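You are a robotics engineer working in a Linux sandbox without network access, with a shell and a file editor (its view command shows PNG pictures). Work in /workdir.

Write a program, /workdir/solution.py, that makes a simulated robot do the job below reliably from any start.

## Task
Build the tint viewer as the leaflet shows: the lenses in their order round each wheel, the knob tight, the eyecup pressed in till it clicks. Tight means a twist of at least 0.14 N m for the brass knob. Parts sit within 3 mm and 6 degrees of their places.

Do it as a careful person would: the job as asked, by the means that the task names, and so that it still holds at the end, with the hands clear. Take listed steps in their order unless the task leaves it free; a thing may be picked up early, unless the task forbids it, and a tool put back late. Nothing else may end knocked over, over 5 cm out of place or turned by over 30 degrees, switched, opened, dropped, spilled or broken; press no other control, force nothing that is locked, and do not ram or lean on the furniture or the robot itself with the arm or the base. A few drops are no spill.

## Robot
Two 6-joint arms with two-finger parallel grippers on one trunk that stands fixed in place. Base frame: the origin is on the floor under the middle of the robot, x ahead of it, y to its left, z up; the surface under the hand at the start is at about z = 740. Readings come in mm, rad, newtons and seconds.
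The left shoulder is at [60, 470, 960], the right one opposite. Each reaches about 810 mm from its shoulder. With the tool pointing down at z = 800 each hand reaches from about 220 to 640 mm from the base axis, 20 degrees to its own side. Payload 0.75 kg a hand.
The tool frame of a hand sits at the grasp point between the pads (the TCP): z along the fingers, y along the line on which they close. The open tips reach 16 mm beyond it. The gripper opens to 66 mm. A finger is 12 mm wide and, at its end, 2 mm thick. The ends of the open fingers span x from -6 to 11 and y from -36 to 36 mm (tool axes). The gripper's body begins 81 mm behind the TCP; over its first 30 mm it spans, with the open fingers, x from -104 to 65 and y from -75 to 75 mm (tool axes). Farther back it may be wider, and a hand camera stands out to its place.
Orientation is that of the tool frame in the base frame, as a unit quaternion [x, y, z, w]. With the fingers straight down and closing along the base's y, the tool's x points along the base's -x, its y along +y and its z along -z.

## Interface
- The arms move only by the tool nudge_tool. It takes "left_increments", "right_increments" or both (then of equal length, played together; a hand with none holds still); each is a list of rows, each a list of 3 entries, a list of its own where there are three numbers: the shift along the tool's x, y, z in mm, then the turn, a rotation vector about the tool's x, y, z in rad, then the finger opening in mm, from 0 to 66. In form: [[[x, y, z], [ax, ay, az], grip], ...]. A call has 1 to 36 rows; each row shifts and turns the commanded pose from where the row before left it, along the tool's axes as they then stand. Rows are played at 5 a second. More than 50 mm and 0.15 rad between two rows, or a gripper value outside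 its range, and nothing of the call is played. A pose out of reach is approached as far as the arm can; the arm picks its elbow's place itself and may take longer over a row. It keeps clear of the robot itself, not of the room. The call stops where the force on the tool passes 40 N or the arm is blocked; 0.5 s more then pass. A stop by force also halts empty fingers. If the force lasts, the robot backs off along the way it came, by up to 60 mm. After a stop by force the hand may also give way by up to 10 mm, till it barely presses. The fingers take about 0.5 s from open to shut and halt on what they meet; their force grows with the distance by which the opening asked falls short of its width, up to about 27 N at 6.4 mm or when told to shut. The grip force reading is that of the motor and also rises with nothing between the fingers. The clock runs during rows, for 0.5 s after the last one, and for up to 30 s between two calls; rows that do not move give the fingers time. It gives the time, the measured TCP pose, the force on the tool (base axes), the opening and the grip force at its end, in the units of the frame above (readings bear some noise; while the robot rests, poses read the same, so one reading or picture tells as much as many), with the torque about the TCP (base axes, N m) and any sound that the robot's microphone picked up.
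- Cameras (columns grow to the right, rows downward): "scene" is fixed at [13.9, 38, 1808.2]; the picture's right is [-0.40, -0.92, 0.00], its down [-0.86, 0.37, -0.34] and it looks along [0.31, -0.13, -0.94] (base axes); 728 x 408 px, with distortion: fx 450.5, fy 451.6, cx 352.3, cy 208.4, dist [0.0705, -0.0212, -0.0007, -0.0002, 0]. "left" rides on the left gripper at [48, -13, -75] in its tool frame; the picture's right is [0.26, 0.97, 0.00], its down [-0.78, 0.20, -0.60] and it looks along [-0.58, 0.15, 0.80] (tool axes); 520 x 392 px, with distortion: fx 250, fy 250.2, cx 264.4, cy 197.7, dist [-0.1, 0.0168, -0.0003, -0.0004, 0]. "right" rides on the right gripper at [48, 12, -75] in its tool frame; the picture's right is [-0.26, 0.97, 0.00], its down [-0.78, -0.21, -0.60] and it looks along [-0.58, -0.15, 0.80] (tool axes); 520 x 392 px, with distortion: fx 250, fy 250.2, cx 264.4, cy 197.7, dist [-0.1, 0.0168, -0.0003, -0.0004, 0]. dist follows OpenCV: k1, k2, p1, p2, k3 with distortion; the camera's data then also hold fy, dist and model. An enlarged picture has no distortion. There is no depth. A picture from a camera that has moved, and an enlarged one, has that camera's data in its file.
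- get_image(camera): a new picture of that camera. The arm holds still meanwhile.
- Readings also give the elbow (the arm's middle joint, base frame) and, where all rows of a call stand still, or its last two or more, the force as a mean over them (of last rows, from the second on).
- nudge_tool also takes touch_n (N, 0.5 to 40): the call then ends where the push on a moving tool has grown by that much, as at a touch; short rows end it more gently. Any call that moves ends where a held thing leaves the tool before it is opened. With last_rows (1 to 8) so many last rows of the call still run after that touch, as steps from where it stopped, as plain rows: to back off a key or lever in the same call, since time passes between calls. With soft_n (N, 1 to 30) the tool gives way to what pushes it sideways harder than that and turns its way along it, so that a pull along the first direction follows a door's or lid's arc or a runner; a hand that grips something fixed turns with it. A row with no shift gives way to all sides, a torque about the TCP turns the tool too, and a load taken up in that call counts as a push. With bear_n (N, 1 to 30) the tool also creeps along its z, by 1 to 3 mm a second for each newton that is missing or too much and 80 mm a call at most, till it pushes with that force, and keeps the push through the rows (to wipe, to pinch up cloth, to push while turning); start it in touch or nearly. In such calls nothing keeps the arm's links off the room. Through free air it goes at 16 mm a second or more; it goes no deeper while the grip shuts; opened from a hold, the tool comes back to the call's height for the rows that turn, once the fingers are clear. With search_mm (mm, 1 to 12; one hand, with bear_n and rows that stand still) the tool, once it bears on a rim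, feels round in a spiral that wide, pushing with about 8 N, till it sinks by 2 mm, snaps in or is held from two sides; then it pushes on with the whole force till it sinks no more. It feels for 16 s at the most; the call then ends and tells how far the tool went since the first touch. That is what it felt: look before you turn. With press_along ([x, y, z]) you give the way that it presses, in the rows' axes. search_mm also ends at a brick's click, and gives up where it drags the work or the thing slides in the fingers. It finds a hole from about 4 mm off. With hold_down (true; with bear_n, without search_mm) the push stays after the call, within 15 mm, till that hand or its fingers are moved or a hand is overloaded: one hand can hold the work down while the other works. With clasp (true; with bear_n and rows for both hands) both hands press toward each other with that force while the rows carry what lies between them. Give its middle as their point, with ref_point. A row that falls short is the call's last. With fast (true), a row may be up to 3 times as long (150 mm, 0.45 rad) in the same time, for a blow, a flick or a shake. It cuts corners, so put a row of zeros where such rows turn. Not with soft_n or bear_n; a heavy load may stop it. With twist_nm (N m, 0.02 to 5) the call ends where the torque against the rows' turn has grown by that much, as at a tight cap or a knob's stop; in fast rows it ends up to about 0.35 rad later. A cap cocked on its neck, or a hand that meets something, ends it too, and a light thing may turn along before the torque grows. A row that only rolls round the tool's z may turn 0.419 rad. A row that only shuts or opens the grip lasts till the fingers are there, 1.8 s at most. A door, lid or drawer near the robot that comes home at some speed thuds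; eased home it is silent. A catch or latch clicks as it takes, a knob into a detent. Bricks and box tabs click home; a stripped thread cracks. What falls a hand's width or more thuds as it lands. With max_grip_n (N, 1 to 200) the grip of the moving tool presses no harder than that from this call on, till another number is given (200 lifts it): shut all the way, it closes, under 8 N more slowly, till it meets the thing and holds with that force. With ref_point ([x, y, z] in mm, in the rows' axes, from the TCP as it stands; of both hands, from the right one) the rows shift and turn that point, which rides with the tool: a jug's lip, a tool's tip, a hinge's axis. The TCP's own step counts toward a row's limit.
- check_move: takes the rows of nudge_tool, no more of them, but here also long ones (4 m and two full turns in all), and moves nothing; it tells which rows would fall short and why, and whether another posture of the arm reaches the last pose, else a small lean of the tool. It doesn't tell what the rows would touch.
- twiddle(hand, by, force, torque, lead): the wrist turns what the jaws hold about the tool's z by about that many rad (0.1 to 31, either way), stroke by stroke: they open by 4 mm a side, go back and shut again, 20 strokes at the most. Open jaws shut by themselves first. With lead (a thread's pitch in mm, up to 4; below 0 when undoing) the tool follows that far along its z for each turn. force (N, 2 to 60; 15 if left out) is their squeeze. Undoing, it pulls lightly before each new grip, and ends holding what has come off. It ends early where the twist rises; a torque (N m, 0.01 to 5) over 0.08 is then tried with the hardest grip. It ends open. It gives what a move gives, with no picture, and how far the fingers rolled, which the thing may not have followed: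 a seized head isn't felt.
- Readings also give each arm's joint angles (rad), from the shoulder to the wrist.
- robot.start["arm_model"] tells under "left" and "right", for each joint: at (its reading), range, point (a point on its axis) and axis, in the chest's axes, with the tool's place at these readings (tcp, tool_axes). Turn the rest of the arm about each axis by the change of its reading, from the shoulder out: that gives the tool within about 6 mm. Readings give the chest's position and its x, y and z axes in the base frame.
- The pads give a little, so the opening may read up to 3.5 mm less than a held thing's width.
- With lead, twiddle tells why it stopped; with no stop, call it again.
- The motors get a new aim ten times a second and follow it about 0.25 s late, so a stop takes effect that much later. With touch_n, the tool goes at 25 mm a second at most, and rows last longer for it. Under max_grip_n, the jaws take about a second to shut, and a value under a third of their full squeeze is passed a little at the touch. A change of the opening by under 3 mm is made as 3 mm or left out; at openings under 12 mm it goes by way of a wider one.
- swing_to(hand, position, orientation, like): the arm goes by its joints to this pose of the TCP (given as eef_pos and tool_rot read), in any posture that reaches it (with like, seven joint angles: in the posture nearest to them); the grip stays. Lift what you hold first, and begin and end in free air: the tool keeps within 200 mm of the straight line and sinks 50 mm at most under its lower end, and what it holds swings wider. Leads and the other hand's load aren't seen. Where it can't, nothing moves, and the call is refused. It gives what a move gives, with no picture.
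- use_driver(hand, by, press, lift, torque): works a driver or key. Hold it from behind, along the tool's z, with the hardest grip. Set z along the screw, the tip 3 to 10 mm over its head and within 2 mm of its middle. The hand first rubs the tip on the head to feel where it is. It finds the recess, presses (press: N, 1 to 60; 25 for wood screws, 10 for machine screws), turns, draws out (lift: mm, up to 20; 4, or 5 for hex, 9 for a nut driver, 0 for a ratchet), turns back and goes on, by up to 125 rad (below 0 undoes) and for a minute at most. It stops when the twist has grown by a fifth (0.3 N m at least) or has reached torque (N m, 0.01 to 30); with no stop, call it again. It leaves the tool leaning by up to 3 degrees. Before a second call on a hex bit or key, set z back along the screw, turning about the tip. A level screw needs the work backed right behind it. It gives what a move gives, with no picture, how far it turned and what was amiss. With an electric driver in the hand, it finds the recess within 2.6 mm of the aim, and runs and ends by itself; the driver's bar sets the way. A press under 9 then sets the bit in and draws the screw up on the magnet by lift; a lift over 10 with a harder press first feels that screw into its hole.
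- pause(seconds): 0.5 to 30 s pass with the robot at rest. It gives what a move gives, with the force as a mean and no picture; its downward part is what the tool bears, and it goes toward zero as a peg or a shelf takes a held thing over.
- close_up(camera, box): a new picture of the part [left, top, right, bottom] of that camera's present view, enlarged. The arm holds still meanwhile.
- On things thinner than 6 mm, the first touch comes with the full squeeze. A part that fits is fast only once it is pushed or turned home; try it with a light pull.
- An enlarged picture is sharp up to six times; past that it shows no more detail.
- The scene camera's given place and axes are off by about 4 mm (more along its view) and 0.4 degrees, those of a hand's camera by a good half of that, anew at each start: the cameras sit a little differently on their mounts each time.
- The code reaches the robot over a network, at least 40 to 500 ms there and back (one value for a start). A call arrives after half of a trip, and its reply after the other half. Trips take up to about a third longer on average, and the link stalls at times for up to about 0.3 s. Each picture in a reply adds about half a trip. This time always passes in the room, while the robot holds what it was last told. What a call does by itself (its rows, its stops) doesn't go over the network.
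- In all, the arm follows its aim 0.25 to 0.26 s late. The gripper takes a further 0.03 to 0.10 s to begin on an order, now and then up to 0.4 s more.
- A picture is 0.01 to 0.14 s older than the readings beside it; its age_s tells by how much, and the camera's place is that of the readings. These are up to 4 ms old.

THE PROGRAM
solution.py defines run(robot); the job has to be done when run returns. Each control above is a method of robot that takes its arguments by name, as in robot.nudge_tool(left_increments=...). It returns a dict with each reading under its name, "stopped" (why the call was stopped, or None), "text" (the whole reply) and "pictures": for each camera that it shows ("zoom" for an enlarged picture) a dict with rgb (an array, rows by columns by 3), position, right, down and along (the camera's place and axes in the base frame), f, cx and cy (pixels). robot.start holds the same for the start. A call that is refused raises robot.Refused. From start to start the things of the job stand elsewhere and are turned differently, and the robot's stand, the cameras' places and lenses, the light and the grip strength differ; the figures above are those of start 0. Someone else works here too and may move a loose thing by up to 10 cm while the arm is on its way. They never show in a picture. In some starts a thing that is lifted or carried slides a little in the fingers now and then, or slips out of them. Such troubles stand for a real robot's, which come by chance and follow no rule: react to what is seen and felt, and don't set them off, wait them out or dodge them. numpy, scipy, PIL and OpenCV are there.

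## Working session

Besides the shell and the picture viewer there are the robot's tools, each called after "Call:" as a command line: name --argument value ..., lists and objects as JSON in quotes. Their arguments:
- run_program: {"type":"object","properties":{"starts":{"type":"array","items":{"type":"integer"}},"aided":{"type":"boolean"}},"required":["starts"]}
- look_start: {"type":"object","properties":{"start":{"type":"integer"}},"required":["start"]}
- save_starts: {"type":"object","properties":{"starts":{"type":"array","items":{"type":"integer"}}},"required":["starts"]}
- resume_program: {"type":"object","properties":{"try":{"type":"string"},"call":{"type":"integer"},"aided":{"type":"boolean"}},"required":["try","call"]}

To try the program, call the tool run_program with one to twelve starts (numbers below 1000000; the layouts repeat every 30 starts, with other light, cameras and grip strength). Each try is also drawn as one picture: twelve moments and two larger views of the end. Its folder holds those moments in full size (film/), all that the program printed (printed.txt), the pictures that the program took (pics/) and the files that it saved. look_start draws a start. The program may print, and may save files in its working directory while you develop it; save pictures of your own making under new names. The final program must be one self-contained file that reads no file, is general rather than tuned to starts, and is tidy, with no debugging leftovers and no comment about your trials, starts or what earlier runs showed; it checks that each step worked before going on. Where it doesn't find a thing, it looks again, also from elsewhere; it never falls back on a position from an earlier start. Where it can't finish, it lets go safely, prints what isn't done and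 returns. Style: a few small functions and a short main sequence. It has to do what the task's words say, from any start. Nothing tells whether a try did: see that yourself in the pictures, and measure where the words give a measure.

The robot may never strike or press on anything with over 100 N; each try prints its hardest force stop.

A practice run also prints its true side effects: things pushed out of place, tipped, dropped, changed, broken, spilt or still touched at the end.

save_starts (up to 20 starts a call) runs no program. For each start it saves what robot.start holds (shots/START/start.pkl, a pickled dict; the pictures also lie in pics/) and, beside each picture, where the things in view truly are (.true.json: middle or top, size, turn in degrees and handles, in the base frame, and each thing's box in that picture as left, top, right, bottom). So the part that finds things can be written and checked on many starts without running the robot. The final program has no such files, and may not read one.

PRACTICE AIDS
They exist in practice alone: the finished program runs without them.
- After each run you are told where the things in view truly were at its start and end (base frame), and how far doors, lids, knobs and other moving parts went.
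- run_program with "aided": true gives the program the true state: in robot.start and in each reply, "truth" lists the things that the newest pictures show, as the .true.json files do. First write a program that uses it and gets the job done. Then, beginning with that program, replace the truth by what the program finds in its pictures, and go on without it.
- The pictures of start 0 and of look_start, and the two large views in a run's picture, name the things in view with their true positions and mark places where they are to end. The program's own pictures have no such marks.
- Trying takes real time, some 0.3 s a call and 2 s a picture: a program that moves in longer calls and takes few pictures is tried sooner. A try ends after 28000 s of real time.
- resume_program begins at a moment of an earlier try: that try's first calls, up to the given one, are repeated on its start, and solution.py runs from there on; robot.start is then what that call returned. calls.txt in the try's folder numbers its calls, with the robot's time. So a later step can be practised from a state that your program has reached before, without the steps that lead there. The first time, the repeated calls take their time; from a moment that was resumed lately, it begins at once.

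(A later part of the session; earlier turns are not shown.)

```bash
cd /workdir && wc -l src/*.py && cat src/a_geo.py src/b_shapes.py src/c_view.py
```

```text
   64 src/a_geo.py
  172 src/b_shapes.py
  196 src/c_view.py
  233 src/d_arm.py
  124 src/e_calib.py
  345 src/f_bench.py
  156 src/g_plan.py
  305 src/h_handle.py
  116 src/i_main.py
 1711 total
"""Builds the tint viewer with two soft arms, guided by the hand cameras. Lengths in mm, angles in rad."""
import functools
import itertools

import cv2
import numpy as np
from scipy.optimize import least_squares, linear_sum_assignment
from scipy.spatial import ConvexHull
from scipy.spatial.transform import Rotation

inv, norm = np.linalg.inv, np.linalg.norm


# ---------------------------------------------------------------- frames

def frame(shift=(0, 0, 0), turn=(0, 0, 0)):
    """A 4 x 4 pose from a shift and a rotation vector."""
    T = np.eye(4)
    T[:3, :3] = cv2.Rodrigues(np.array(turn, float))[0]
    T[:3, 3] = shift
    return T


def upright(x, y, z, yaw=0.0):
    return frame((x, y, z), (0, 0, yaw))


def moved(T, points):
    return np.asarray(points, float) @ T[:3, :3].T + T[:3, 3]


def stepped(T, step):
    """T shifted, and turned about its own origin, by six numbers in the outer axes."""
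    out = frame(T[:3, 3] + step[:3], step[3:])
    out[:3, :3] = out[:3, :3] @ T[:3, :3]
    return out


def difference(A, B):
    """The step that takes pose B to pose A."""
    turn = Rotation.from_matrix(A[..., :3, :3] @ B[..., :3, :3].swapaxes(-1, -2)).as_rotvec()
    return np.concatenate([A[..., :3, 3] - B[..., :3, 3], turn], -1)


def heading(T):
    return np.arctan2(T[1, 0], T[0, 0])


def tilt(T):
    return np.arccos(np.clip(T[2, 2], -1, 1))


def wrapped(angle, period=2 * np.pi):
    return (angle + period / 2) % period - period / 2


def spins(angles):
    """Rotation vectors about the upright."""
    return [(0, 0, angle) for angle in angles]


def polar(radius, angle):
    return np.array([radius * np.cos(angle), radius * np.sin(angle)])


# ---------------------------------------------------------------- shapes

def arc(x, y, z, r, start=0.0, end=2 * np.pi):
    """Points and tangents along a level arc."""
    n = int(np.clip(r * 2.5, 20, 120) * (end - start) / (2 * np.pi)) + 1
    a = start + (np.arange(n) + 0.5) * (end - start) / n
    return np.c_[x + r * np.cos(a), y + r * np.sin(a), z + 0 * a, -np.sin(a), np.cos(a), 0 * a]


def line(a, b, spacing=4.0):
    a, b = np.array(a, float), np.array(b, float)
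    n = max(3, int(norm(b - a) / spacing))
    share = (np.arange(n)[:, None] + 0.5) / n
    return np.c_[a + (b - a) * share, np.tile((b - a) / norm(b - a), (n, 1))]


def outline(x0, x1, half, z, corner=0.0):
    """The edges of a level rectangle with rounded corners, anticlockwise."""
    centres = [(x1 - corner, half - corner), (x0 + corner, half - corner),
               (x0 + corner, corner - half), (x1 - corner, corner - half)]
    parts = []
    for k, centre in enumerate(centres):
        out = polar(corner, k * np.pi / 2)
        parts.append(line((*(centres[k - 1] + out), z), (*(centre + out), z)))
        parts += [arc(*centre, z, corner, k * np.pi / 2, (k + 1) * np.pi / 2)] if corner else []
    return np.vstack(parts)


def hole(x, y, z, r):
    """Points and tangents along a level circle, clockwise."""
    return arc(x, y, z, r) * (1, 1, 1, -1, -1, -1)


def placed(T, edges):
    return np.c_[moved(T, edges[:, :3]), edges[:, 3:] @ T[:3, :3].T]


ROUND = 24                             # a round part counts as looking the same so often in a full turn


class Shape:
    """A part as edges and upright drums (x, y, r, z0, z1, holes). Brows show only from behind, soles from below."""

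    def __init__(self, edges, drums=(), brows=(), soles=(), width=0, hold=0, repeat=ROUND, face=(0, 0), slant=np.pi):
        self.fixed, self.brows, self.soles = (np.vstack([np.zeros((0, 6)), *e]) for e in (edges, brows, soles))
        self.drums = drums
        self.width, self.hold = width, hold       # where it is gripped: how wide it is there, and how high that is
        self.repeat = repeat                      # how often it looks the same in a full turn
        self.slant = slant                        # how far from upright it is looked for after a fall
        self.face = arc(0, 0, *face)[:, :3]       # a ring (height, radius) on its top that shows its colour
        self.middle = np.array([0, 0, face[0] / 2])
        mantles = [arc(x, y, z, r)[::2] for x, y, r, z0, z1, _ in drums
                   for z in np.linspace(z0, z1, 2 + int(z1 - z0) // 8)]
        self.skin = np.vstack([self.fixed, self.soles, *mantles])[:, :3]
        self.radius = norm(self.skin[:, :2], axis=1).max()

    def yaws(self):
        """The turns about the upright, as rotation vectors, after which it looks different."""
        return spins(np.arange(0, 2 * np.pi / self.repeat, 0.13) if self.repeat < ROUND else [0])

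    def tumbles(self):
        """The turns from upright, as rotation vectors, in which it may lie after a fall."""
        step = np.pi / 8 if self.repeat == ROUND else 0.2
        slants = Rotation.from_rotvec([(*polar(slant, side), 0) for slant in np.arange(0, self.slant + 0.01, step)
                                       for side in np.arange(0, 2 * np.pi, step / (np.sin(slant) + 0.01))])
        return np.vstack([(slants * Rotation.from_rotvec(yaw)).as_rotvec() for yaw in self.yaws()])

    def edges(self, eye):
        parts = [self.fixed, self.brows[np.cross(eye - self.brows[:, :3], self.brows[:, 3:])[:, 2] < 0]]
        parts += [self.soles] if eye[2] < 0 else []
        for x, y, r, z0, z1, _ in self.drums:
            away = eye[:2] - (x, y)
            if norm(away) > 1.3 * r and z1 - z0 > 6:
                for s in (-1, 1):
                    p = (x, y) + polar(r, np.arctan2(away[1], away[0]) + s * np.arccos(r / norm(away)))
                    parts.append(line((*p, z0 + 1), (*p, z1 - 1), 2.5))
        return np.vstack(parts)

    def holds(self, points):
        """Which of the points, in the part's frame, lie well inside it."""
        return self.hides(points, points + (0, 0, 0.01), -1.5)

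    def hides(self, points, eye, margin=-0.35):
        """Which of the points, in the part's frame, lie behind it as seen from the eye."""
        hidden = np.zeros(len(points), bool)
        ray = eye - points
        rise = np.where(abs(ray[:, 2]) < 1e-6, 1e-6, ray[:, 2])
        for x, y, r, z0, z1, holes in self.drums:
            span = np.sort([(z0 - margin - points[:, 2]) / rise, (z1 + margin - points[:, 2]) / rise], 0).clip(0, 1)
            a, b = (points[:, :2] + ray[:, :2] * s[:, None] for s in span)
            share = (((x, y) - a) * (b - a)).sum(1) / (((b - a) ** 2).sum(1) + 1e-9)
            hit = (span[1] > span[0]) & (norm(a + (b - a) * share.clip(0, 1)[:, None] - (x, y), axis=1) < r + margin)
            for hx, hy, hr in holes:
                hit &= np.maximum(norm(a - (hx, hy), axis=1), norm(b - (hx, hy), axis=1)) > hr - margin
            hidden |= hit
        return hidden


def joined(things):
    """One shape out of several upright (shape, pose) pairs."""
    drums = [(*moved(T, (x, y, 0))[:2], r, z0 + T[2, 3], z1 + T[2, 3],
              [(*moved(T, (hx, hy, 0))[:2], hr) for hx, hy, hr in holes])
             for shape, T in things for x, y, r, z0, z1, holes in shape.drums]
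    edges, brows = zip(*[(placed(T, shape.fixed), placed(T, shape.brows)) for shape, T in things])
    return Shape(edges, drums, brows, repeat=things[0][0].repeat)


SEATS = [polar(54, k * np.pi / 3) for k in range(6)]
POST = 97.0
TRAY = Shape([outline(-165, 165, 138, 12, 5), outline(-160, 160, 133, 12)])
RIM = Shape([outline(-165 - more, 165 + more, 138 + more, 12) for more in (-9, -6, -3, 0, 3)])       # with a margin
BASE = Shape([outline(-75, 115, 75, 0), outline(36.5, 72.3, 17.8, 0), arc(0, 0, 0, 5), arc(POST, 0, 0, 8),
              arc(0, 0, 80, 3.1), arc(POST, 0, 60.3, 8), arc(POST, 0, 73, 3)],
             [(0, 0, 5, 0, 68, []), (0, 0, 3.7, 68, 80, []), (POST, 0, 8, 0, 60.4, []), (POST, 0, 4, 60.4, 73, [])],
             width=10, hold=12, repeat=1)
WHEEL = Shape([arc(0, 0, 0.4, 80)] + [arc(*c, 0.4, 17.3) for c in SEATS],
              [(0, 0, 80, 0, 5, [(*c, 17.2) for c in SEATS]), (0, 0, 15, 5, 18, [])],
              [arc(0, 0, 4.6, 80), arc(0, 0, 17.3, 14.8)] + [hole(*c, 4.3, 17.2) for c in SEATS],
              width=30, hold=8, repeat=6, face=(5, 28), slant=1.0)
STACK = Shape([], [(0, 0, 80, -30, 12, [])])        # the top wheel with its lenses and all that is under it
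LENS = Shape([arc(0, 0, 13.5, 19.9), arc(0, 0, 14, 15.4), arc(0, 0, 12.1, 14.1), arc(0, 0, 5.9, 19.9)],
             [(0, 0, 20, 5.5, 14, [(0, 0, 15.3)]), (0, 0, 16.6, 0.8, 12, [])],
             soles=[arc(0, 0, 0, 16), arc(0, 0, 0, 14)], width=40, hold=7, face=(14, 17.6))
SPACER = Shape([arc(0, 0, 7.75, 12.85), arc(0, 0, 7.05, 5.3), arc(0, 0, 0.3, 13)],
               [(0, 0, 13, 0, 8, [(0, 0, 6)])], width=26, hold=2, face=(8, 9.5), slant=np.pi / 2)
KNOB = Shape([arc(0, 0, z, r) for z, r in ((18, 13.35), (16.5, 14.85), (6, 14.55), (2, 8.5))],
             [(0, 0, 14.9, 6, 16.6, []), (0, 0, 8.8, 2, 6, []), (0, 0, 13.9, 16, 18, [])],
             soles=[arc(0, 0, 2, 4.85)], width=30, hold=5, face=(18, 9))
EYECUP = Shape([arc(0, 0, z, r) for z, r in ((27.6, 20.4), (28, 17.9), (24, 13.9), (6.4, 20.45), (3, 13.9))],
               [(0, 0, 20.45, 6.4, 24, [(0, 0, 13.9)]), (0, 0, 20.45, 24, 27.6, [(0, 0, 18)]),
                (0, 0, 17, 3, 6.4, [(0, 0, 13.9)])],
               soles=[arc(0, 0, 0, 16.5), arc(0, 0, 0, 13.9)], width=41, hold=10, face=(28, 19))
BRIDGE_HOLES = [(-54, 0, 5.45), (0, 0, 17.3), (POST - 54, 0, 4.55)]
BRIDGE = Shape([outline(-68.7, 56.7, 22.2, 0.15, 14), arc(0, 0, 0.6, 17.3)],
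               [(x, y, 14, 0, 6, BRIDGE_HOLES) for x in np.linspace(-55.5, 42.7, 9) for y in (-8.8, 8.8)],
               [outline(-69.3, 56.85, 22.95, 5.5, 14)] + [hole(x, y, 5.9, r) for x, y, r in BRIDGE_HOLES],
               width=46, hold=0, repeat=1, face=(6, 20), slant=0.6)

TIP = np.array([3.2, 0.0, 16.0])       # the middle of the fingers' ends in the tool frame


def finger_edges(gap):
    ends = [((8.1, 0, 16), (-1.7, 0, 16)), ((-2.4, 0.2, 14), (-14.5, 3.46, -20)), ((8.5, 2.85, 14), (12.4, 11.04, -5))]
    return Shape([line(*((np.array(pair) + (0, gap / 2, 0)) * (1, s, 1)), 1.2) for pair in ends for s in (-1, 1)])


def finger_bodies(gap):
    """The corners of convex bodies that enclose the fingers."""
    blade = [(9, -0.7, 17), (-2.5, -0.7, 17), (9, 3, 17), (19, 24, -30), (19, 3, -30), (-30, 5, -55), (-30, 30, -55)]
    root = [(x, y, z) for x, z in ((14, -31), (24, -35), (30, -43), (31, -55), (-30, -55), (20, -64)) for y in (3, 60)]
    return [(np.array(body) + (0, gap / 2, 0)) * (1, s, 1) for body in (blade, root) for s in (-1, 1)]


def box(xs, ys, zs):
    return np.array(list(itertools.product(xs, ys, zs)), float)


def gripper_bodies(gap):
    return finger_bodies(gap) + [box((-104, 65), (-75, 75), (-81, -200)), box((34, 62), (-27, 27), (-66, -81))]


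@functools.lru_cache
def gripper_faces(gap):
    return [ConvexHull(body).equations for body in gripper_bodies(gap)]


def clearance(tool, gap, points):
    """About how far the gripper stays from the nearest of the points."""
    local = moved(inv(tool), points)
    local = local[(local[:, 2] < 26) & (abs(local[:, 0]) < 115) & (abs(local[:, 1]) < 100)]
    return min((local @ faces[:, :3].T + faces[:, 3]).max(1).min(initial=9) for faces in gripper_faces(gap))


# ---------------------------------------------------------------- pictures

FREE = np.array([30, 30, 30, 0.3, 0.3, 0.3])        # how far a fit may stray from its guess: shifts, then turns
LEVEL = np.array([30, 30, 1.5, 0.006, 0.006, 0.3])
UPRIGHT = np.array([30, 30, 5, 0.006, 0.006, 0.3])
STEADY = np.array([30, 30, 30, 1e-4, 1e-4, 0.3])
PINNED = np.array([0.5, 0.5, 3, 0.006, 0.006, 0.3])
UNTURNED, WAVERING = spins([0]), spins([-0.06, 0, 0.06])
ROCKING = UNTURNED + [(*polar(0.2, k * np.pi / 3), 0) for k in range(6)]
NARROW, WIDE = (6, 4, 3, 2, 2), (12, 9, 6, 4, 3, 2, 2)        # how many pixels a fit reaches for edges, round by round


def camera_pose(picture):
    T = frame(picture["position"])
    T[:3, :3] = Rotation.from_matrix(np.c_[picture["right"], picture["down"], picture["along"]]).as_matrix()
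    return T


def sample(image, pixels):
    """The image at sub-pixel places; zero outside it."""
    flat = pixels.reshape(-1, 2).astype(np.float32)
    padded = np.vstack([flat, np.zeros((512 - len(flat) % 512, 2), np.float32)]).reshape(-1, 512, 2)
    values = cv2.remap(image, padded, None, cv2.INTER_LINEAR).reshape(len(padded) * 512, -1)
    return values[:len(flat)].reshape(*pixels.shape[:-1], values.shape[1])


def balance(normals):
    """Weights that make all directions of edges count alike, so that one straight line cannot pass for a part."""
    weights = (normals @ inv(normals.T @ normals / len(normals) + 0.03 * np.eye(2)) * normals).sum(1) + 1e-9
    return weights / weights.mean()


class View:
    """An undistorted picture, the true pose of its camera, and a mask of what the fingers leave clear."""

    def __init__(self, picture, pose, blockers=()):
        self.picture, self.rgb, self.pose, self.eye = picture, picture["rgb"], pose, pose[:3, 3]
        self.focus, self.centre = picture["f"], np.array([picture["cx"], picture["cy"]])
        self.image = cv2.GaussianBlur(16 * np.sqrt(self.rgb.astype(np.float32) + 4), (0, 0), 0.7)
        self.clear = np.pad(np.ones(np.subtract(self.rgb.shape[:2], 6), np.float32), 3)
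        self.tinted = np.ones_like(self.clear)
        for corners in blockers:
            cv2.fillConvexPoly(self.clear, cv2.convexHull(self.pixels(corners).clip(-9999, 9999).astype(np.int32)), 0)

    def pixels(self, points):
        local = (points - self.eye) @ self.pose[:3, :3]
        return local[..., :2] / np.maximum(local[..., 2:], 1) * self.focus + self.centre

    def scale(self, point):
        """Pixels per mm at a point."""
        return self.focus / max((point - self.eye) @ self.pose[:3, 2], 50)

    def shows(self, points):
        return sample(self.clear, self.pixels(points))[..., 0] > 0.9

    def edges(self, shape, T, others=()):
        """Points and tangents of the edges that neither the part itself nor other (shape, pose) pairs hide."""
        eye = moved(inv(T), self.eye)
        edges = shape.edges(eye)
        points, tangents = np.hsplit(placed(T, edges[~shape.hides(edges[:, :3], eye)]), 2)
        keep = np.ones(len(points), bool)
        for other, pose in others:
            keep &= ~other.hides(moved(inv(pose), points), moved(inv(pose), self.eye), 1.0)
        return points[keep], tangents[keep]

    def ignore(self, things):
        """Masks the edges of these (shape, pose) pairs, so that a search finds only new things."""
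        for shape, T in things:
            points, _ = self.edges(shape, T, [other for other in things if other[1] is not T])
            for u, v in self.pixels(points).clip(-99, 9999).round().astype(int).tolist():
                cv2.circle(self.clear, (u, v), 3, 0, -1)

    def confine(self, near, far, height):
        """Masks all that lies, at this height, outside a range of the base's x."""
        flat = (np.dstack(np.indices(self.clear.shape)[::-1]) - self.centre) / self.focus
        rays = flat @ self.pose[:3, :2].T + self.pose[:3, 2]
        x = self.eye[0] + rays[..., 0] * (height - self.eye[2]) / np.minimum(rays[..., 2], -1e-6)
        self.clear *= (near < x) & (x < far)

    def favour(self, colours, point):
        """From now on only edges count that lie close by one of these colours, in light or shade."""
        image, like = np.log(cv2.GaussianBlur(self.rgb, (0, 0), 1) + 8.0), False
        hues = image - image.mean(2, keepdims=True)
        for colour in np.log(np.add(colours, 8.0)):
            hue, shade = colour - colour.mean(), image.mean(2) - colour.mean()
            depth = np.clip(hues @ hue / (hue @ hue + 1e-6), 0.8, 1.8)[..., None]
            like |= (norm(hues - depth * hue, axis=2) < 0.17 + 0.08 * norm(hue)) & (-0.9 < shade) & (shade < 0.45)
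        self.tinted = cv2.dilate(like.astype(np.float32), np.ones((int(4 * self.scale(point)) * 2 + 3,) * 2))

    def colour(self, shape, T):
        """The logarithm of the red, green and blue on a part's top."""
        points = moved(T, shape.face)
        shown = self.pixels(points[self.shows(points)])
        return np.log(np.median(sample(self.rgb, shown), 0) + 8.0) if len(shown) else np.zeros(3)

    def normals(self, points, tangents):
        pixels = self.pixels(points)
        along = self.pixels(points + 0.1 * tangents) - pixels
        return pixels, along[..., ::-1] * (-1, 1) / (norm(along, axis=-1, keepdims=True) + 1e-9)

    def offsets(self, pixels, normals, reach):
        """How far along its normal each pixel is from a strong edge nearby, and whether there is one."""
        steps = np.arange(-reach - 1, reach + 1.01, 0.5)
        across = pixels[:, None] + normals[:, None] * steps[:, None]
        profile = sum(sample(self.image, across + s * normals[:, None, ::-1] * (-1, 1)) for s in (-1.5, 0, 1.5)) / 3
        slope = norm(profile[:, 2:] - profile[:, :-2], axis=2)
        before, here, after, steps = slope[:, :-2], slope[:, 1:-1], slope[:, 2:], steps[2:-2]
        merit = np.sqrt(here) * np.exp(-0.5 * (steps / reach) ** 2) * ((here >= before) & (here >= after))
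        best = (np.arange(len(pixels)), merit.argmax(1))
        a, b, c = before[best], here[best], after[best]
        fine = np.clip(0.5 * (a - c) / np.minimum(a - 2 * b + c, -1e-6), -1, 1)
        return steps[best[1]] + 0.5 * fine, (merit[best] > 0) & (b > 2.0)

    def fit(self, shape, guess, slack=LEVEL, others=(), reach=NARROW):
        """The pose that lays the part's edges on the picture's, and the share of its visible edges that agree."""
        T, agreed, enough = guess, 0.0, min(0.4 * len(self.edges(shape, guess)[0]), 120)
        for r in reach:
            points, tangents = self.edges(shape, T, others)
            shown = self.shows(points)
            if shown.sum() < 20:
                return guess, 0.0
            points, tangents = points[shown], tangents[shown]
            pixels, normals = self.normals(points, tangents)
            offsets, found = self.offsets(pixels, normals, r)
            rates = np.array([((self.pixels(moved(stepped(T, 1e-4 * s) @ inv(T), points)) - pixels) * normals).sum(1)
                              for s in np.eye(6)]).T / 1e-4
            prior, step = np.diag(1.5 / slack ** 2), np.zeros(6)
            for k in range(6):
                weight = found / (1 + ((offsets - rates @ step) / max(0.4, r / (2 + k))) ** 2)
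                step = np.linalg.solve(rates.T @ (rates * weight[:, None]) + prior,
                                       rates.T @ (weight * offsets) + prior @ difference(guess, T))
            T = stepped(T, step)
            close = abs(offsets - rates @ step) < max(0.5, 0.15 * self.scale(T[:3, 3]))
            agreed = balance(normals) @ (found * close * sample(self.tinted, pixels)[:, 0]) / max(len(points), enough)
        spin = difference(inv(guess) @ T, np.eye(4))[5] if shape.repeat == ROUND else 0
        return T @ upright(0, 0, 0, -spin), agreed

    def directions(self, blur):
        """Per pixel the doubled angle of the edge there, as a vector whose length saturates with contrast."""
        smooth = cv2.GaussianBlur(self.image, (0, 0), 0.6 * blur)
        gx, gy = (cv2.Sobel(smooth, -1, *order) * blur / 8 for order in ((1, 0), (0, 1)))
        xx, yy, xy = ((a * b).sum(2) for a, b in ((gx, gx), (gy, gy), (gx, gy)))
        return np.dstack([xx - yy, 2 * xy]) * (self.clear * self.tinted / (xx + yy + 25))[..., None]

    def search(self, shape, guess, radius, turns=UNTURNED, others=(), spacing=None, resting=False):
        """Likely (score, pose) pairs, best first: the guess turned about its middle, or on the ground, and shifted."""
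        spacing = spacing or max(radius / 25, 1.5 / self.scale(guess[:3, 3]))
        field = self.directions(max(1.0, 0.7 * spacing * self.scale(guess[:3, 3])))
        steps = np.arange(-np.ceil(radius / spacing), np.ceil(radius / spacing) + 1) * spacing
        shifts, peaks = np.stack(np.meshgrid(steps, steps, 0.0), -1).reshape(len(steps), -1, 3), []
        for turn in turns:
            T = stepped(guess @ frame(shape.middle), np.r_[0, 0, 0, turn]) @ frame(-shape.middle)
            T[2, 3] += guess[2, 3] - moved(T, shape.skin)[:, 2].min() if resting else 0
            points, tangents = self.edges(shape, T, others)
            if len(points):
                every = slice(None, None, len(points) // 90 + 1)
                pixels, n = self.normals(points[every] + shifts[:, :, None], tangents[every])
                seen = sample(field, pixels)
                match = seen[..., 0] * (n[..., 0] ** 2 - n[..., 1] ** 2) + seen[..., 1] * 2 * n.prod(-1)
                score = match @ balance(n[len(n) // 2, len(n) // 2]) / match.shape[-1]
                top = (score >= cv2.dilate(score, np.ones((5, 5)))) & (score > max(0.05, 0.4 * score.max()))
                peaks += [(s, frame(shift) @ T) for s, shift in zip(score[top], shifts[top])]
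        return sorted(peaks, key=lambda peak: -peak[0])

    def locate(self, shape, guess, radius, turns=UNTURNED, slack=LEVEL, others=()):
        """The best fit among the likeliest poses, and its quality."""
        likeliest = self.search(shape, guess, radius, turns, others)[:min(3 + len(turns) // 6, 16)]
        fits = [self.fit(shape, T, slack, others, reach) for _, T in likeliest for reach in (NARROW, WIDE)]
        return max(fits, key=lambda fit: fit[1], default=(guess, 0.0))

    def measure(self, shape, guess, radius, turns=UNTURNED, others=()):
        """Locates a part in all six ways, but keeps the guess's tilt unless the picture clearly shows another."""
        T, quality = self.locate(shape, guess, radius, turns, FREE, others)
        slant = np.cross(T[:3, 2], guess[:3, 2])
        if norm(T[:3, 2] - guess[:3, 2]) * shape.radius < 1:
            T, quality = self.fit(shape, stepped(T, np.r_[0, 0, 0, slant]), STEADY, others, reach=(3, 2, 2))
        return T, quality

    def tumble(self, shape, guess, others):
        """Measures a part that may lie any way up near a guess, and a little nearer to the camera or farther."""
        middle, turns = moved(guess, shape.middle), shape.tumbles()
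        levels = [frame(middle + (middle - self.eye) * share - shape.middle)
                  for share in ((-0.06, 0, 0.06) if shape.repeat == ROUND else (0,))]
        peaks = [peak for T in levels for peak in self.search(shape, T, 16, turns, spacing=1 + shape.radius / 25)]
        guesses = [T for _, T in sorted(peaks, key=lambda peak: -peak[0])[:8]]
        guesses += [T @ frame(2 * shape.middle, (np.pi, 0, 0)) for T in guesses[:4] if len(shape.soles)]
        T, _ = max((self.measure(shape, T, 4, ROCKING) for T in guesses), key=lambda fit: fit[1])
        return self.measure(shape, T, 4, ROCKING, others)

    def spot(self, shape, guess, radius, others=()):
        """Locates a big part that may lie far off, turned any way, in a picture whose camera is roughly known."""
        guesses = self.search(shape, guess, radius, shape.yaws(), others, spacing=5)[:5]
        fits = [self.fit(shape, T, FREE, others, WIDE) for _, T in guesses]
        return max(fits, key=lambda fit: fit[1], default=(guess, 0.0))
```

```bash
cd /workdir && cat src/d_arm.py src/e_calib.py
```

```text
# ---------------------------------------------------------------- arms

JOINTS = [0, 1, 3, 4, 5, 6]            # the readings hold a seventh joint that never moves
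DOWN = frame(turn=(0, np.pi, 0))
WRIST = np.array([0.0, 0.0, -200.0])   # in the tool frame
STRAIGHT = 606.0                       # from the shoulder to the wrist when the arm is stretched out
STIFFNESS = np.array([45, 250, 170, 10, 90, 6])        # of the joints, in N m per rad
# Expected size of an arm's errors: joint zeros, sag under weight, the shoulder's mount, the gripper's mount.
ERRORS = np.r_[0.03, 0.015, 0.02, 0.08, 0.03, 0.08, 1e-6, 0.01, 0.015, 0.05, 0.04, 1e-6,
               4, 4, 4, 0.007, 0.007, 0.007, 0.5, 0.5, 2, 0.004, 0.004, 0.004]


class Mishap(Exception):
    """Something went wrong, and may be tried again."""


class Unfinished(Exception):
    """The job cannot go on."""


def hand_pose(tip, facing, lean=0.0):
    """The tool with its fingers' ends at a point, its camera looking along `facing`, leaning that way too."""
    return upright(*tip, facing) @ frame(turn=(0, -lean, 0)) @ DOWN @ frame(-TIP)


class Arm:
    """One arm: its calibrated kinematics, moves that make up for friction, its gripper and its camera."""

    def __init__(self, robot, side):
        self.robot, self.side = robot, side
        model = robot.start["arm_model"][side]
        chest = np.array(robot.start["chest position"])
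        self.rest, self.limits = np.array(model["at"])[JOINTS], np.array(model["range"])[JOINTS]
        self.points, axes = np.array(model["point"])[JOINTS] + chest, np.array(model["axis"])[JOINTS]
        self.axes, self.shoulder = axes / norm(axes, axis=1, keepdims=True), self.points[1]
        self.twists = np.zeros((6, 4, 4))
        self.twists[:, :3, :3] = np.cross(np.eye(3), self.axes[:, None])
        self.twists[:, :3, 3] = np.cross(self.points, self.axes)
        self.home = frame(model["tcp"] + chest)
        self.home[:3, :3] = Rotation.from_matrix(np.transpose(model["tool_axes"])).as_matrix()
        picture = robot.start["pictures"][side]
        self.optics = dict(picture, rgb=None, size=picture["rgb"].shape[1::-1])
        self.camera = self.given_camera = inv(self.home) @ camera_pose(picture)
        self.mirror = np.sign(self.axes[5] @ self.home[:3, 2])        # the two arms count their rolls opposite ways
        self.errors, self.opening, self.clicked = np.zeros(len(ERRORS)), 66.0, False
        self.read(robot.start)
        self.sync()

    def read(self, reply):
        self.q = np.array(reply[self.side + "_joint angles"])[JOINTS]
        self.gap, self.force = reply[self.side + "_finger_gap"], np.array(reply[self.side + "_ft_force"])
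        self.twist = reply[self.side + "_torque"][2]
        self.clicked |= any(sound in str(reply.get("heard")) for sound in ("click", "snap"))
        tool = frame(reply[self.side + "_eef_pos"], Rotation.from_quat(reply[self.side + "_tool_rot"]).as_rotvec())
        self.refine(tool, 0.0008)
        if reply["stopped"]:
            self.lose_track()

    def lose_track(self):
        self.aim, self.bias, self.synced = self.q.copy(), np.zeros(6), False

    def sync(self):
        """Rows are steps from a command that cannot be read; this sets it to a known one. Only in free air."""
        self.bias, self.synced = np.zeros(6), True
        self.aim = self.q + self.lag(self.q, 0)
        T, like = self.nominal(self.aim), np.insert(self.aim, 2, 0).tolist()
        orientation = Rotation.from_matrix(T[:3, :3]).as_quat().tolist()
        self.read(self.robot.swing_to(hand=self.side, position=T[:3, 3].tolist(), orientation=orientation, like=like))

    def refine(self, tool, rough):
        """Sharpens the joint readings by the finer reading of the tool's pose, whose turn is good to `rough`."""
        weight = 1 / np.array([0.06, 0.06, 0.06, rough, rough, rough])
        rates = np.vstack([self.rates(self.nominal, self.q) * weight[:, None], np.eye(6) / 0.0007])
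        miss = np.r_[difference(tool, self.nominal(self.q)) * weight, np.zeros(6)]
        self.q = self.q + np.linalg.lstsq(rates, miss, None)[0]

    @staticmethod
    def rates(pose_of, q):
        """How the tool shifts and turns with each joint."""
        poses = pose_of(q + 1e-5 * np.eye(7, 6, -1))
        return difference(poses[1:], poses[0]).T / 1e-5

    def links(self, q):
        angle = (q - self.rest)[..., None, None]
        turns = np.eye(4) + np.sin(angle) * self.twists + (1 - np.cos(angle)) * (self.twists @ self.twists)
        return np.stack(list(itertools.accumulate(np.moveaxis(turns, -3, 0), np.matmul)), -3)

    def nominal(self, q):
        """The tool's pose as the robot reckons it."""
        return self.links(q)[..., 5, :, :] @ self.home

    def pose(self, q=None, errors=None):
        """The tool's true pose."""
        q, e = self.q if q is None else q, self.errors if errors is None else errors
        links = self.links(q)
        weight = (links[..., 5, :, :] @ self.home @ (0, 0, -130, 1))[..., None, :3]
        axes, points = ((links[..., :3, :3] @ v[..., None])[..., 0] for v in (self.axes, self.points))
        lever = np.cross(axes, weight - points - links[..., :3, 3])[..., 2] / 500
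        mount = frame(self.shoulder + e[12:15], e[15:18]) @ frame(-self.shoulder)
        return mount @ self.nominal(q + e[:6] + e[6:12] * lever) @ frame(e[18:21], e[21:])

    def bearing(self, point):
        return np.arctan2(*(point[:2] - self.shoulder[:2])[::-1])

    def stretch(self, T):
        """How far the wrist is from the shoulder, for a pose or an array of poses."""
        return norm(T[..., :3, :3] @ WRIST + T[..., :3, 3] - self.shoulder, axis=-1)

    def posture(self, T):
        """Roughly the joint readings for a pose, or for an array of poses."""
        x, y, z = np.moveaxis(T[..., :3, :3] @ WRIST + T[..., :3, 3] - self.shoulder, -1, 0)
        bend, q = np.arccos(np.minimum(self.stretch(T) / STRAIGHT, 1)), np.zeros((*x.shape, 6))
        q[..., 0] = np.sign(self.axes[0, 2]) * np.arctan2(y, x)
        q[..., 1], q[..., 2] = 1.39 - np.arctan2(z, np.hypot(x, y)) - bend, 0.195 + 2 * bend
        R = self.nominal(q)[..., :3, :3].swapaxes(-1, -2) @ T[..., :3, :3]
        q[..., 3] = self.mirror * np.arctan2(R[..., 1, 2], R[..., 0, 2])
        q[..., 4] = np.arccos(R[..., 2, 2].clip(-1, 1))
        q[..., 5] = self.mirror * np.arctan2(R[..., 2, 1], -R[..., 2, 0])
        return q - self.errors[:6]

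    def joints(self, T):
        """The readings at which the tool truly has this pose; None if it is out of reach or the wrist would lock."""
        q = self.posture(T)
        for _ in range(25):
            q[2] = max(q[2], 0.25)
            step = np.linalg.solve(self.rates(self.pose, q), difference(T, self.pose(q)))
            q = q + step * min(1, 0.4 / (abs(step).max() + 1e-12))
            if abs(step).max() < 1e-5:
                inside = np.all((q > self.limits[:, 0] + 0.04) & (q < self.limits[:, 1] - 0.04))
                return q if inside and q[4] > 0.15 else None
        return None

    def need(self, T):
        q = self.joints(T)
        if q is None:
            raise Mishap(f"the {self.side} arm cannot reach {T[:3, 3].round()}")
        return q

    def rows(self, aim, pace):
        """Rows that take the command to these joint angles, at about so many mm a row, and end gently."""
        path = self.nominal(np.linspace(self.aim, aim, 9))
        steps = difference(path[1:], path[:-1])
        length = 8 * np.maximum(norm(steps[:, :3], axis=1), 300 * norm(steps[:, 3:], axis=1)).max()
        n = max(2, int(np.ceil(length / pace)))
        path = self.nominal(self.aim + np.r_[np.arange(n), n - 0.3, n][:, None] / n * (aim - self.aim))
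        self.aim, steps = aim, difference(inv(path[:-1]) @ path[1:], np.eye(4))
        return [[step[:3].tolist(), step[3:].tolist(), self.opening] for step in steps]

    def still(self, count=1):
        return [[[0, 0, 0], [0, 0, 0], self.opening]] * count

    def play(self, rows, **options):
        for k in range(0, len(rows), 36):
            reply = self.robot.nudge_tool(**{self.side + "_increments": rows[k:k + 36]}, **options)
            self.read(reply)
            if reply["stopped"] and not ("twist_nm" in options and "torque" in reply["stopped"]):
                raise Mishap(f"the {self.side} arm stopped: {reply['stopped']}")
        return reply

    def lag(self, q, way):
        """How far the aim must lead each joint: its friction when it moves this way, and its sag."""
        out = norm(moved(self.nominal(q), WRIST)[:2] - self.shoulder[:2])
        friction, sag = np.array([[2, 2 + 0.026 * out, 5.5, 1.2, 1.8, 1.2], [0, 0.048 * out - 2.6, 8, 0, 1, 0]]) * 1e-3
        return friction * way - sag + self.bias

    def go(self, *poses, pace=40, learn=0.25):
        """One call through these poses. What the joints then lack goes into the next aims, by the share `learn`."""
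        rows, q = [], self.q
        for goal in [self.need(T) for T in poses]:
            rows += self.rows(goal + self.lag(goal, np.clip((goal - q) / 0.003, -1, 1)), pace)
            q = goal
        self.play(rows)
        if norm(difference(poses[-1], self.pose())[:3]) > 60:
            self.lose_track()
            raise Mishap(f"the {self.side} arm fell short")
        self.bias += learn * np.clip(q - self.q, -0.05 * learn, 0.05 * learn)

    def settle(self, T, tries=3, within=1.3, learn=0.25):
        """Aims at a pose again until the fingers are close to it."""
        for _ in range(tries):
            if norm(difference(T, self.pose()) * (1, 1, 0.5, 20, 20, 20)) > within:
                self.go(T, pace=10, learn=learn)

    def glide(self, T, stride=18.0, learn=0.25):
        """A straight move in short calls, each of which corrects the one before."""
        start = self.pose()
        way = difference(T, start)
        n = int(np.ceil(max(norm(way[:3]), 100 * norm(way[3:])) / stride))
        for k in range(1, n + 1):
            self.go(stepped(start, way * k / n), pace=10, learn=learn)

    def push(self, q, force):
        """Leans on what the fingers touch at these joint angles, straight down, with about so many N."""
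        levers = self.rates(lambda q: self.pose(q) @ frame(TIP), q)[2] / 1000
        self.play(self.rows(q + self.lag(q, np.clip(-levers / 0.1, -1, 1)) - force * levers / STIFFNESS, 5))

    def rolled(self):
        """How far the hand is turned clockwise, as it sees it, on the last joint."""
        return self.aim[5] * self.mirror

    def roll(self, goal, step=0.4, **options):
        """Turns the last joint alone; tells whether the twist stopped it."""
        angle = goal - self.rolled()
        n = int(abs(angle) / step) + 1
        self.aim = self.aim + (0, 0, 0, 0, 0, angle * self.mirror)
        return self.play([[[0, 0, 0], [0, 0, angle / n], self.opening]] * n, **options)["stopped"]

    def grip(self, opening, force=200):
        self.opening = float(opening)
        self.play(self.still(3), max_grip_n=force)

    def look(self, point=None, radius=None):
        """A picture of all that the hand camera sees, or of so many mm around a point."""
        tool, box = self.pose(), np.array([0, 0, *self.optics["size"]], float)
        if point is not None:
            local = moved(inv(tool @ self.camera), point)
            flat, f = local[:2] / local[2], self.optics["f"]
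            bent = flat * (1 + self.optics["dist"][0] * min(flat @ flat, 1))
            middle = bent * f + (self.optics["cx"], self.optics["cy"])
            half = np.minimum(max(radius * f / local[2], 33) * np.array([4 / 3, 1]), box[2:] / 2)
            middle = middle.clip(half, box[2:] - half)
            box = np.r_[middle - half, middle + half]
        picture = self.robot.close_up(camera=self.side, box=box.round(1).tolist())["pictures"]["zoom"]
        self.refine(camera_pose(picture) @ inv(self.given_camera), 0.0001)
        tool = self.pose()
        return View(picture, tool @ self.camera, [moved(tool, body) for body in finger_bodies(self.gap)])

    def vantage(self, point, distance, facing, lean=0.0):
        """The tool's pose from which the point shows between the fingers' ends, so far from the camera."""
        T, eye = hand_pose(point, facing, lean), self.camera[:3, 3]
        return T @ frame((eye - TIP) * (distance / norm(eye - TIP) - 1))


# ---------------------------------------------------------------- calibration

TABLE, FLOOR, PLATE = 740.0, 745.0, 755.0       # heights of the table, the trays' floors and the base's top

AROUND = np.array([(0, 0), (-110, 0), (0, 110), (0, -110), (100, 0)])


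class Calibration:
    """Fits both arms' errors to sightings of marks: parts that lie level at a known height."""

    def __init__(self, arms):
        self.arms, self.marks, self.sightings = arms, [], []
        self.finger_fit = dict.fromkeys(arms, 0.5)

    def add(self, arm, view, T, height, mark=None):
        """Takes in a sighting and gives its mark: a new one if there was none, or if the part must have been moved."""
        seen = (arm, arm.q, inv(view.pose) @ T)
        if mark is not None:
            self.sightings.append((*seen, mark))
            if self.adjust()[-1] < 15:
                return mark
            self.sightings.pop()
        self.marks.append(upright(*T[:2, 3], height, heading(T)))
        self.sightings.append((*seen, len(self.marks) - 1))
        self.adjust()
        return len(self.marks) - 1

    def fingers(self, arm, view):
        """Places the camera relative to the fingers, by the best sighting of them so far."""
        if self.finger_fit[arm] > 0.93:
            return
        slack = np.array([4, 4, 4, 0.002, 0.002, 0.004])
        whole = View(view.picture, view.pose)
        T, quality = whole.locate(finger_edges(arm.gap), view.pose @ inv(arm.given_camera), 7, slack=slack)
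        if quality > self.finger_fit[arm]:
            arm.camera, self.finger_fit[arm] = inv(T) @ view.pose, quality

    def adjust(self):
        """Fits errors and marks anew; gives by how many standard errors each sighting then misses."""
        n = len(ERRORS)
        arms, q, seen, mark = map(np.array, zip(*self.sightings))

        def marks(x):
            return np.array([stepped(T, np.r_[s[:2], 0, 0, 0, s[2] / 100])
                             for T, s in zip(self.marks, x[2 * n:].reshape(-1, 3))])

        def misses(x):
            cameras = np.zeros((len(q), 4, 4))
            for arm, errors in zip(self.arms, x[:2 * n].reshape(2, n) * ERRORS):
                cameras[arms == arm] = arm.pose(q[arms == arm], errors) @ arm.camera
            return difference(cameras @ seen, marks(x)[mark]) / (0.5, 0.5, 0.5, 0.002, 0.002, 0.002)

        x = np.concatenate([arm.errors / ERRORS for arm in self.arms] + [np.zeros(3 * len(self.marks))])
        trust = np.ones((len(q), 1))
        for tolerance in (8, 4, 4):
            x = least_squares(lambda x: np.r_[(misses(x) * trust).ravel(), x[:2 * n], x[2 * n:] / 100], x, max_nfev=6).x
            miss = norm(misses(x), axis=1)
            trust = 1 / np.hypot(1, miss[:, None] / tolerance)
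        for arm, errors in zip(self.arms, x[:2 * n].reshape(2, n) * ERRORS):
            arm.errors = errors
        self.marks = list(marks(x))
        return miss


def reachable(arm, make_pose, lean=0.0):
    """The pose that make_pose gives for the least lean, from this one on, at which the arm is not stretched out."""
    for lean in np.arange(lean, 0.75, 0.05):
        if arm.stretch(make_pose(lean)) < 580:
            break
    return make_pose(lean)


def find_mark(arm, calibration, shape, height, spots):
    """Looks at one spot after the other until the part shows; the arm may not be calibrated yet."""
    for spot in spots:
        point = np.array([*spot, height])
        arm.go(reachable(arm, lambda lean: arm.vantage(point, 380, arm.bearing(point), lean), -0.1))
        view = arm.look()
        calibration.fingers(arm, view)
        T, quality = view.spot(shape, frame(point), 150)
        if quality > 0.45:
            return calibration.add(arm, view, T, height)
    raise Unfinished("a wheel or the base is nowhere to be seen")


def circle_mark(arm, calibration, shape, mark, views):
    """Sights a mark from several (distance, turn, lean), and follows it if someone moves it."""
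    for distance, turn, lean in views:
        known = calibration.marks[mark]
        point = moved(known, (20 if shape is BASE else 0, 0, 0))
        T = reachable(arm, lambda lean: arm.vantage(point, distance, arm.bearing(point) + turn, lean), lean)
        if arm.joints(T) is not None:
            arm.go(T)
            view = arm.look()
            calibration.fingers(arm, view)
            T, quality = view.locate(shape, known, 30, WAVERING, FREE)
            if quality > 0.45:
                mark = calibration.add(arm, view, T, known[2, 3], mark)
            else:
                mark = find_mark(arm, calibration, shape, known[2, 3], point[:2] + AROUND)
    return mark


def calibrate(arms):
    """Calibrates both arms on the wheels and the base; gives the poses of the base and of the wheels."""
    calibration, base, wheels = Calibration(arms), None, []
    for arm in arms:
        arm.go(parking(arm))
    for arm in arms:
        y = 310 * np.sign(arm.shoulder[1])
        wheel = find_mark(arm, calibration, WHEEL, FLOOR, (520, y) + AROUND)
        views = [(290, 1.3, 0), (230, 0.4, 0.35), (230, -0.4, -0.2), (290, -1.3, 0)]
        wheels.append(circle_mark(arm, calibration, WHEEL, wheel, views))
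        if base is None:
            base = find_mark(arm, calibration, BASE, PLATE, calibration.marks[wheel][:2, 3] - (60, y) + AROUND)
        base = circle_mark(arm, calibration, BASE, base, [(300, 0.5, 0), (260, -0.5, 0.3)])
        arm.go(parking(arm))
    return calibration, calibration.marks[base], [calibration.marks[k] for k in wheels]


def parking(arm):
    return hand_pose((290, 0.85 * arm.shoulder[1], 960), 0)
```

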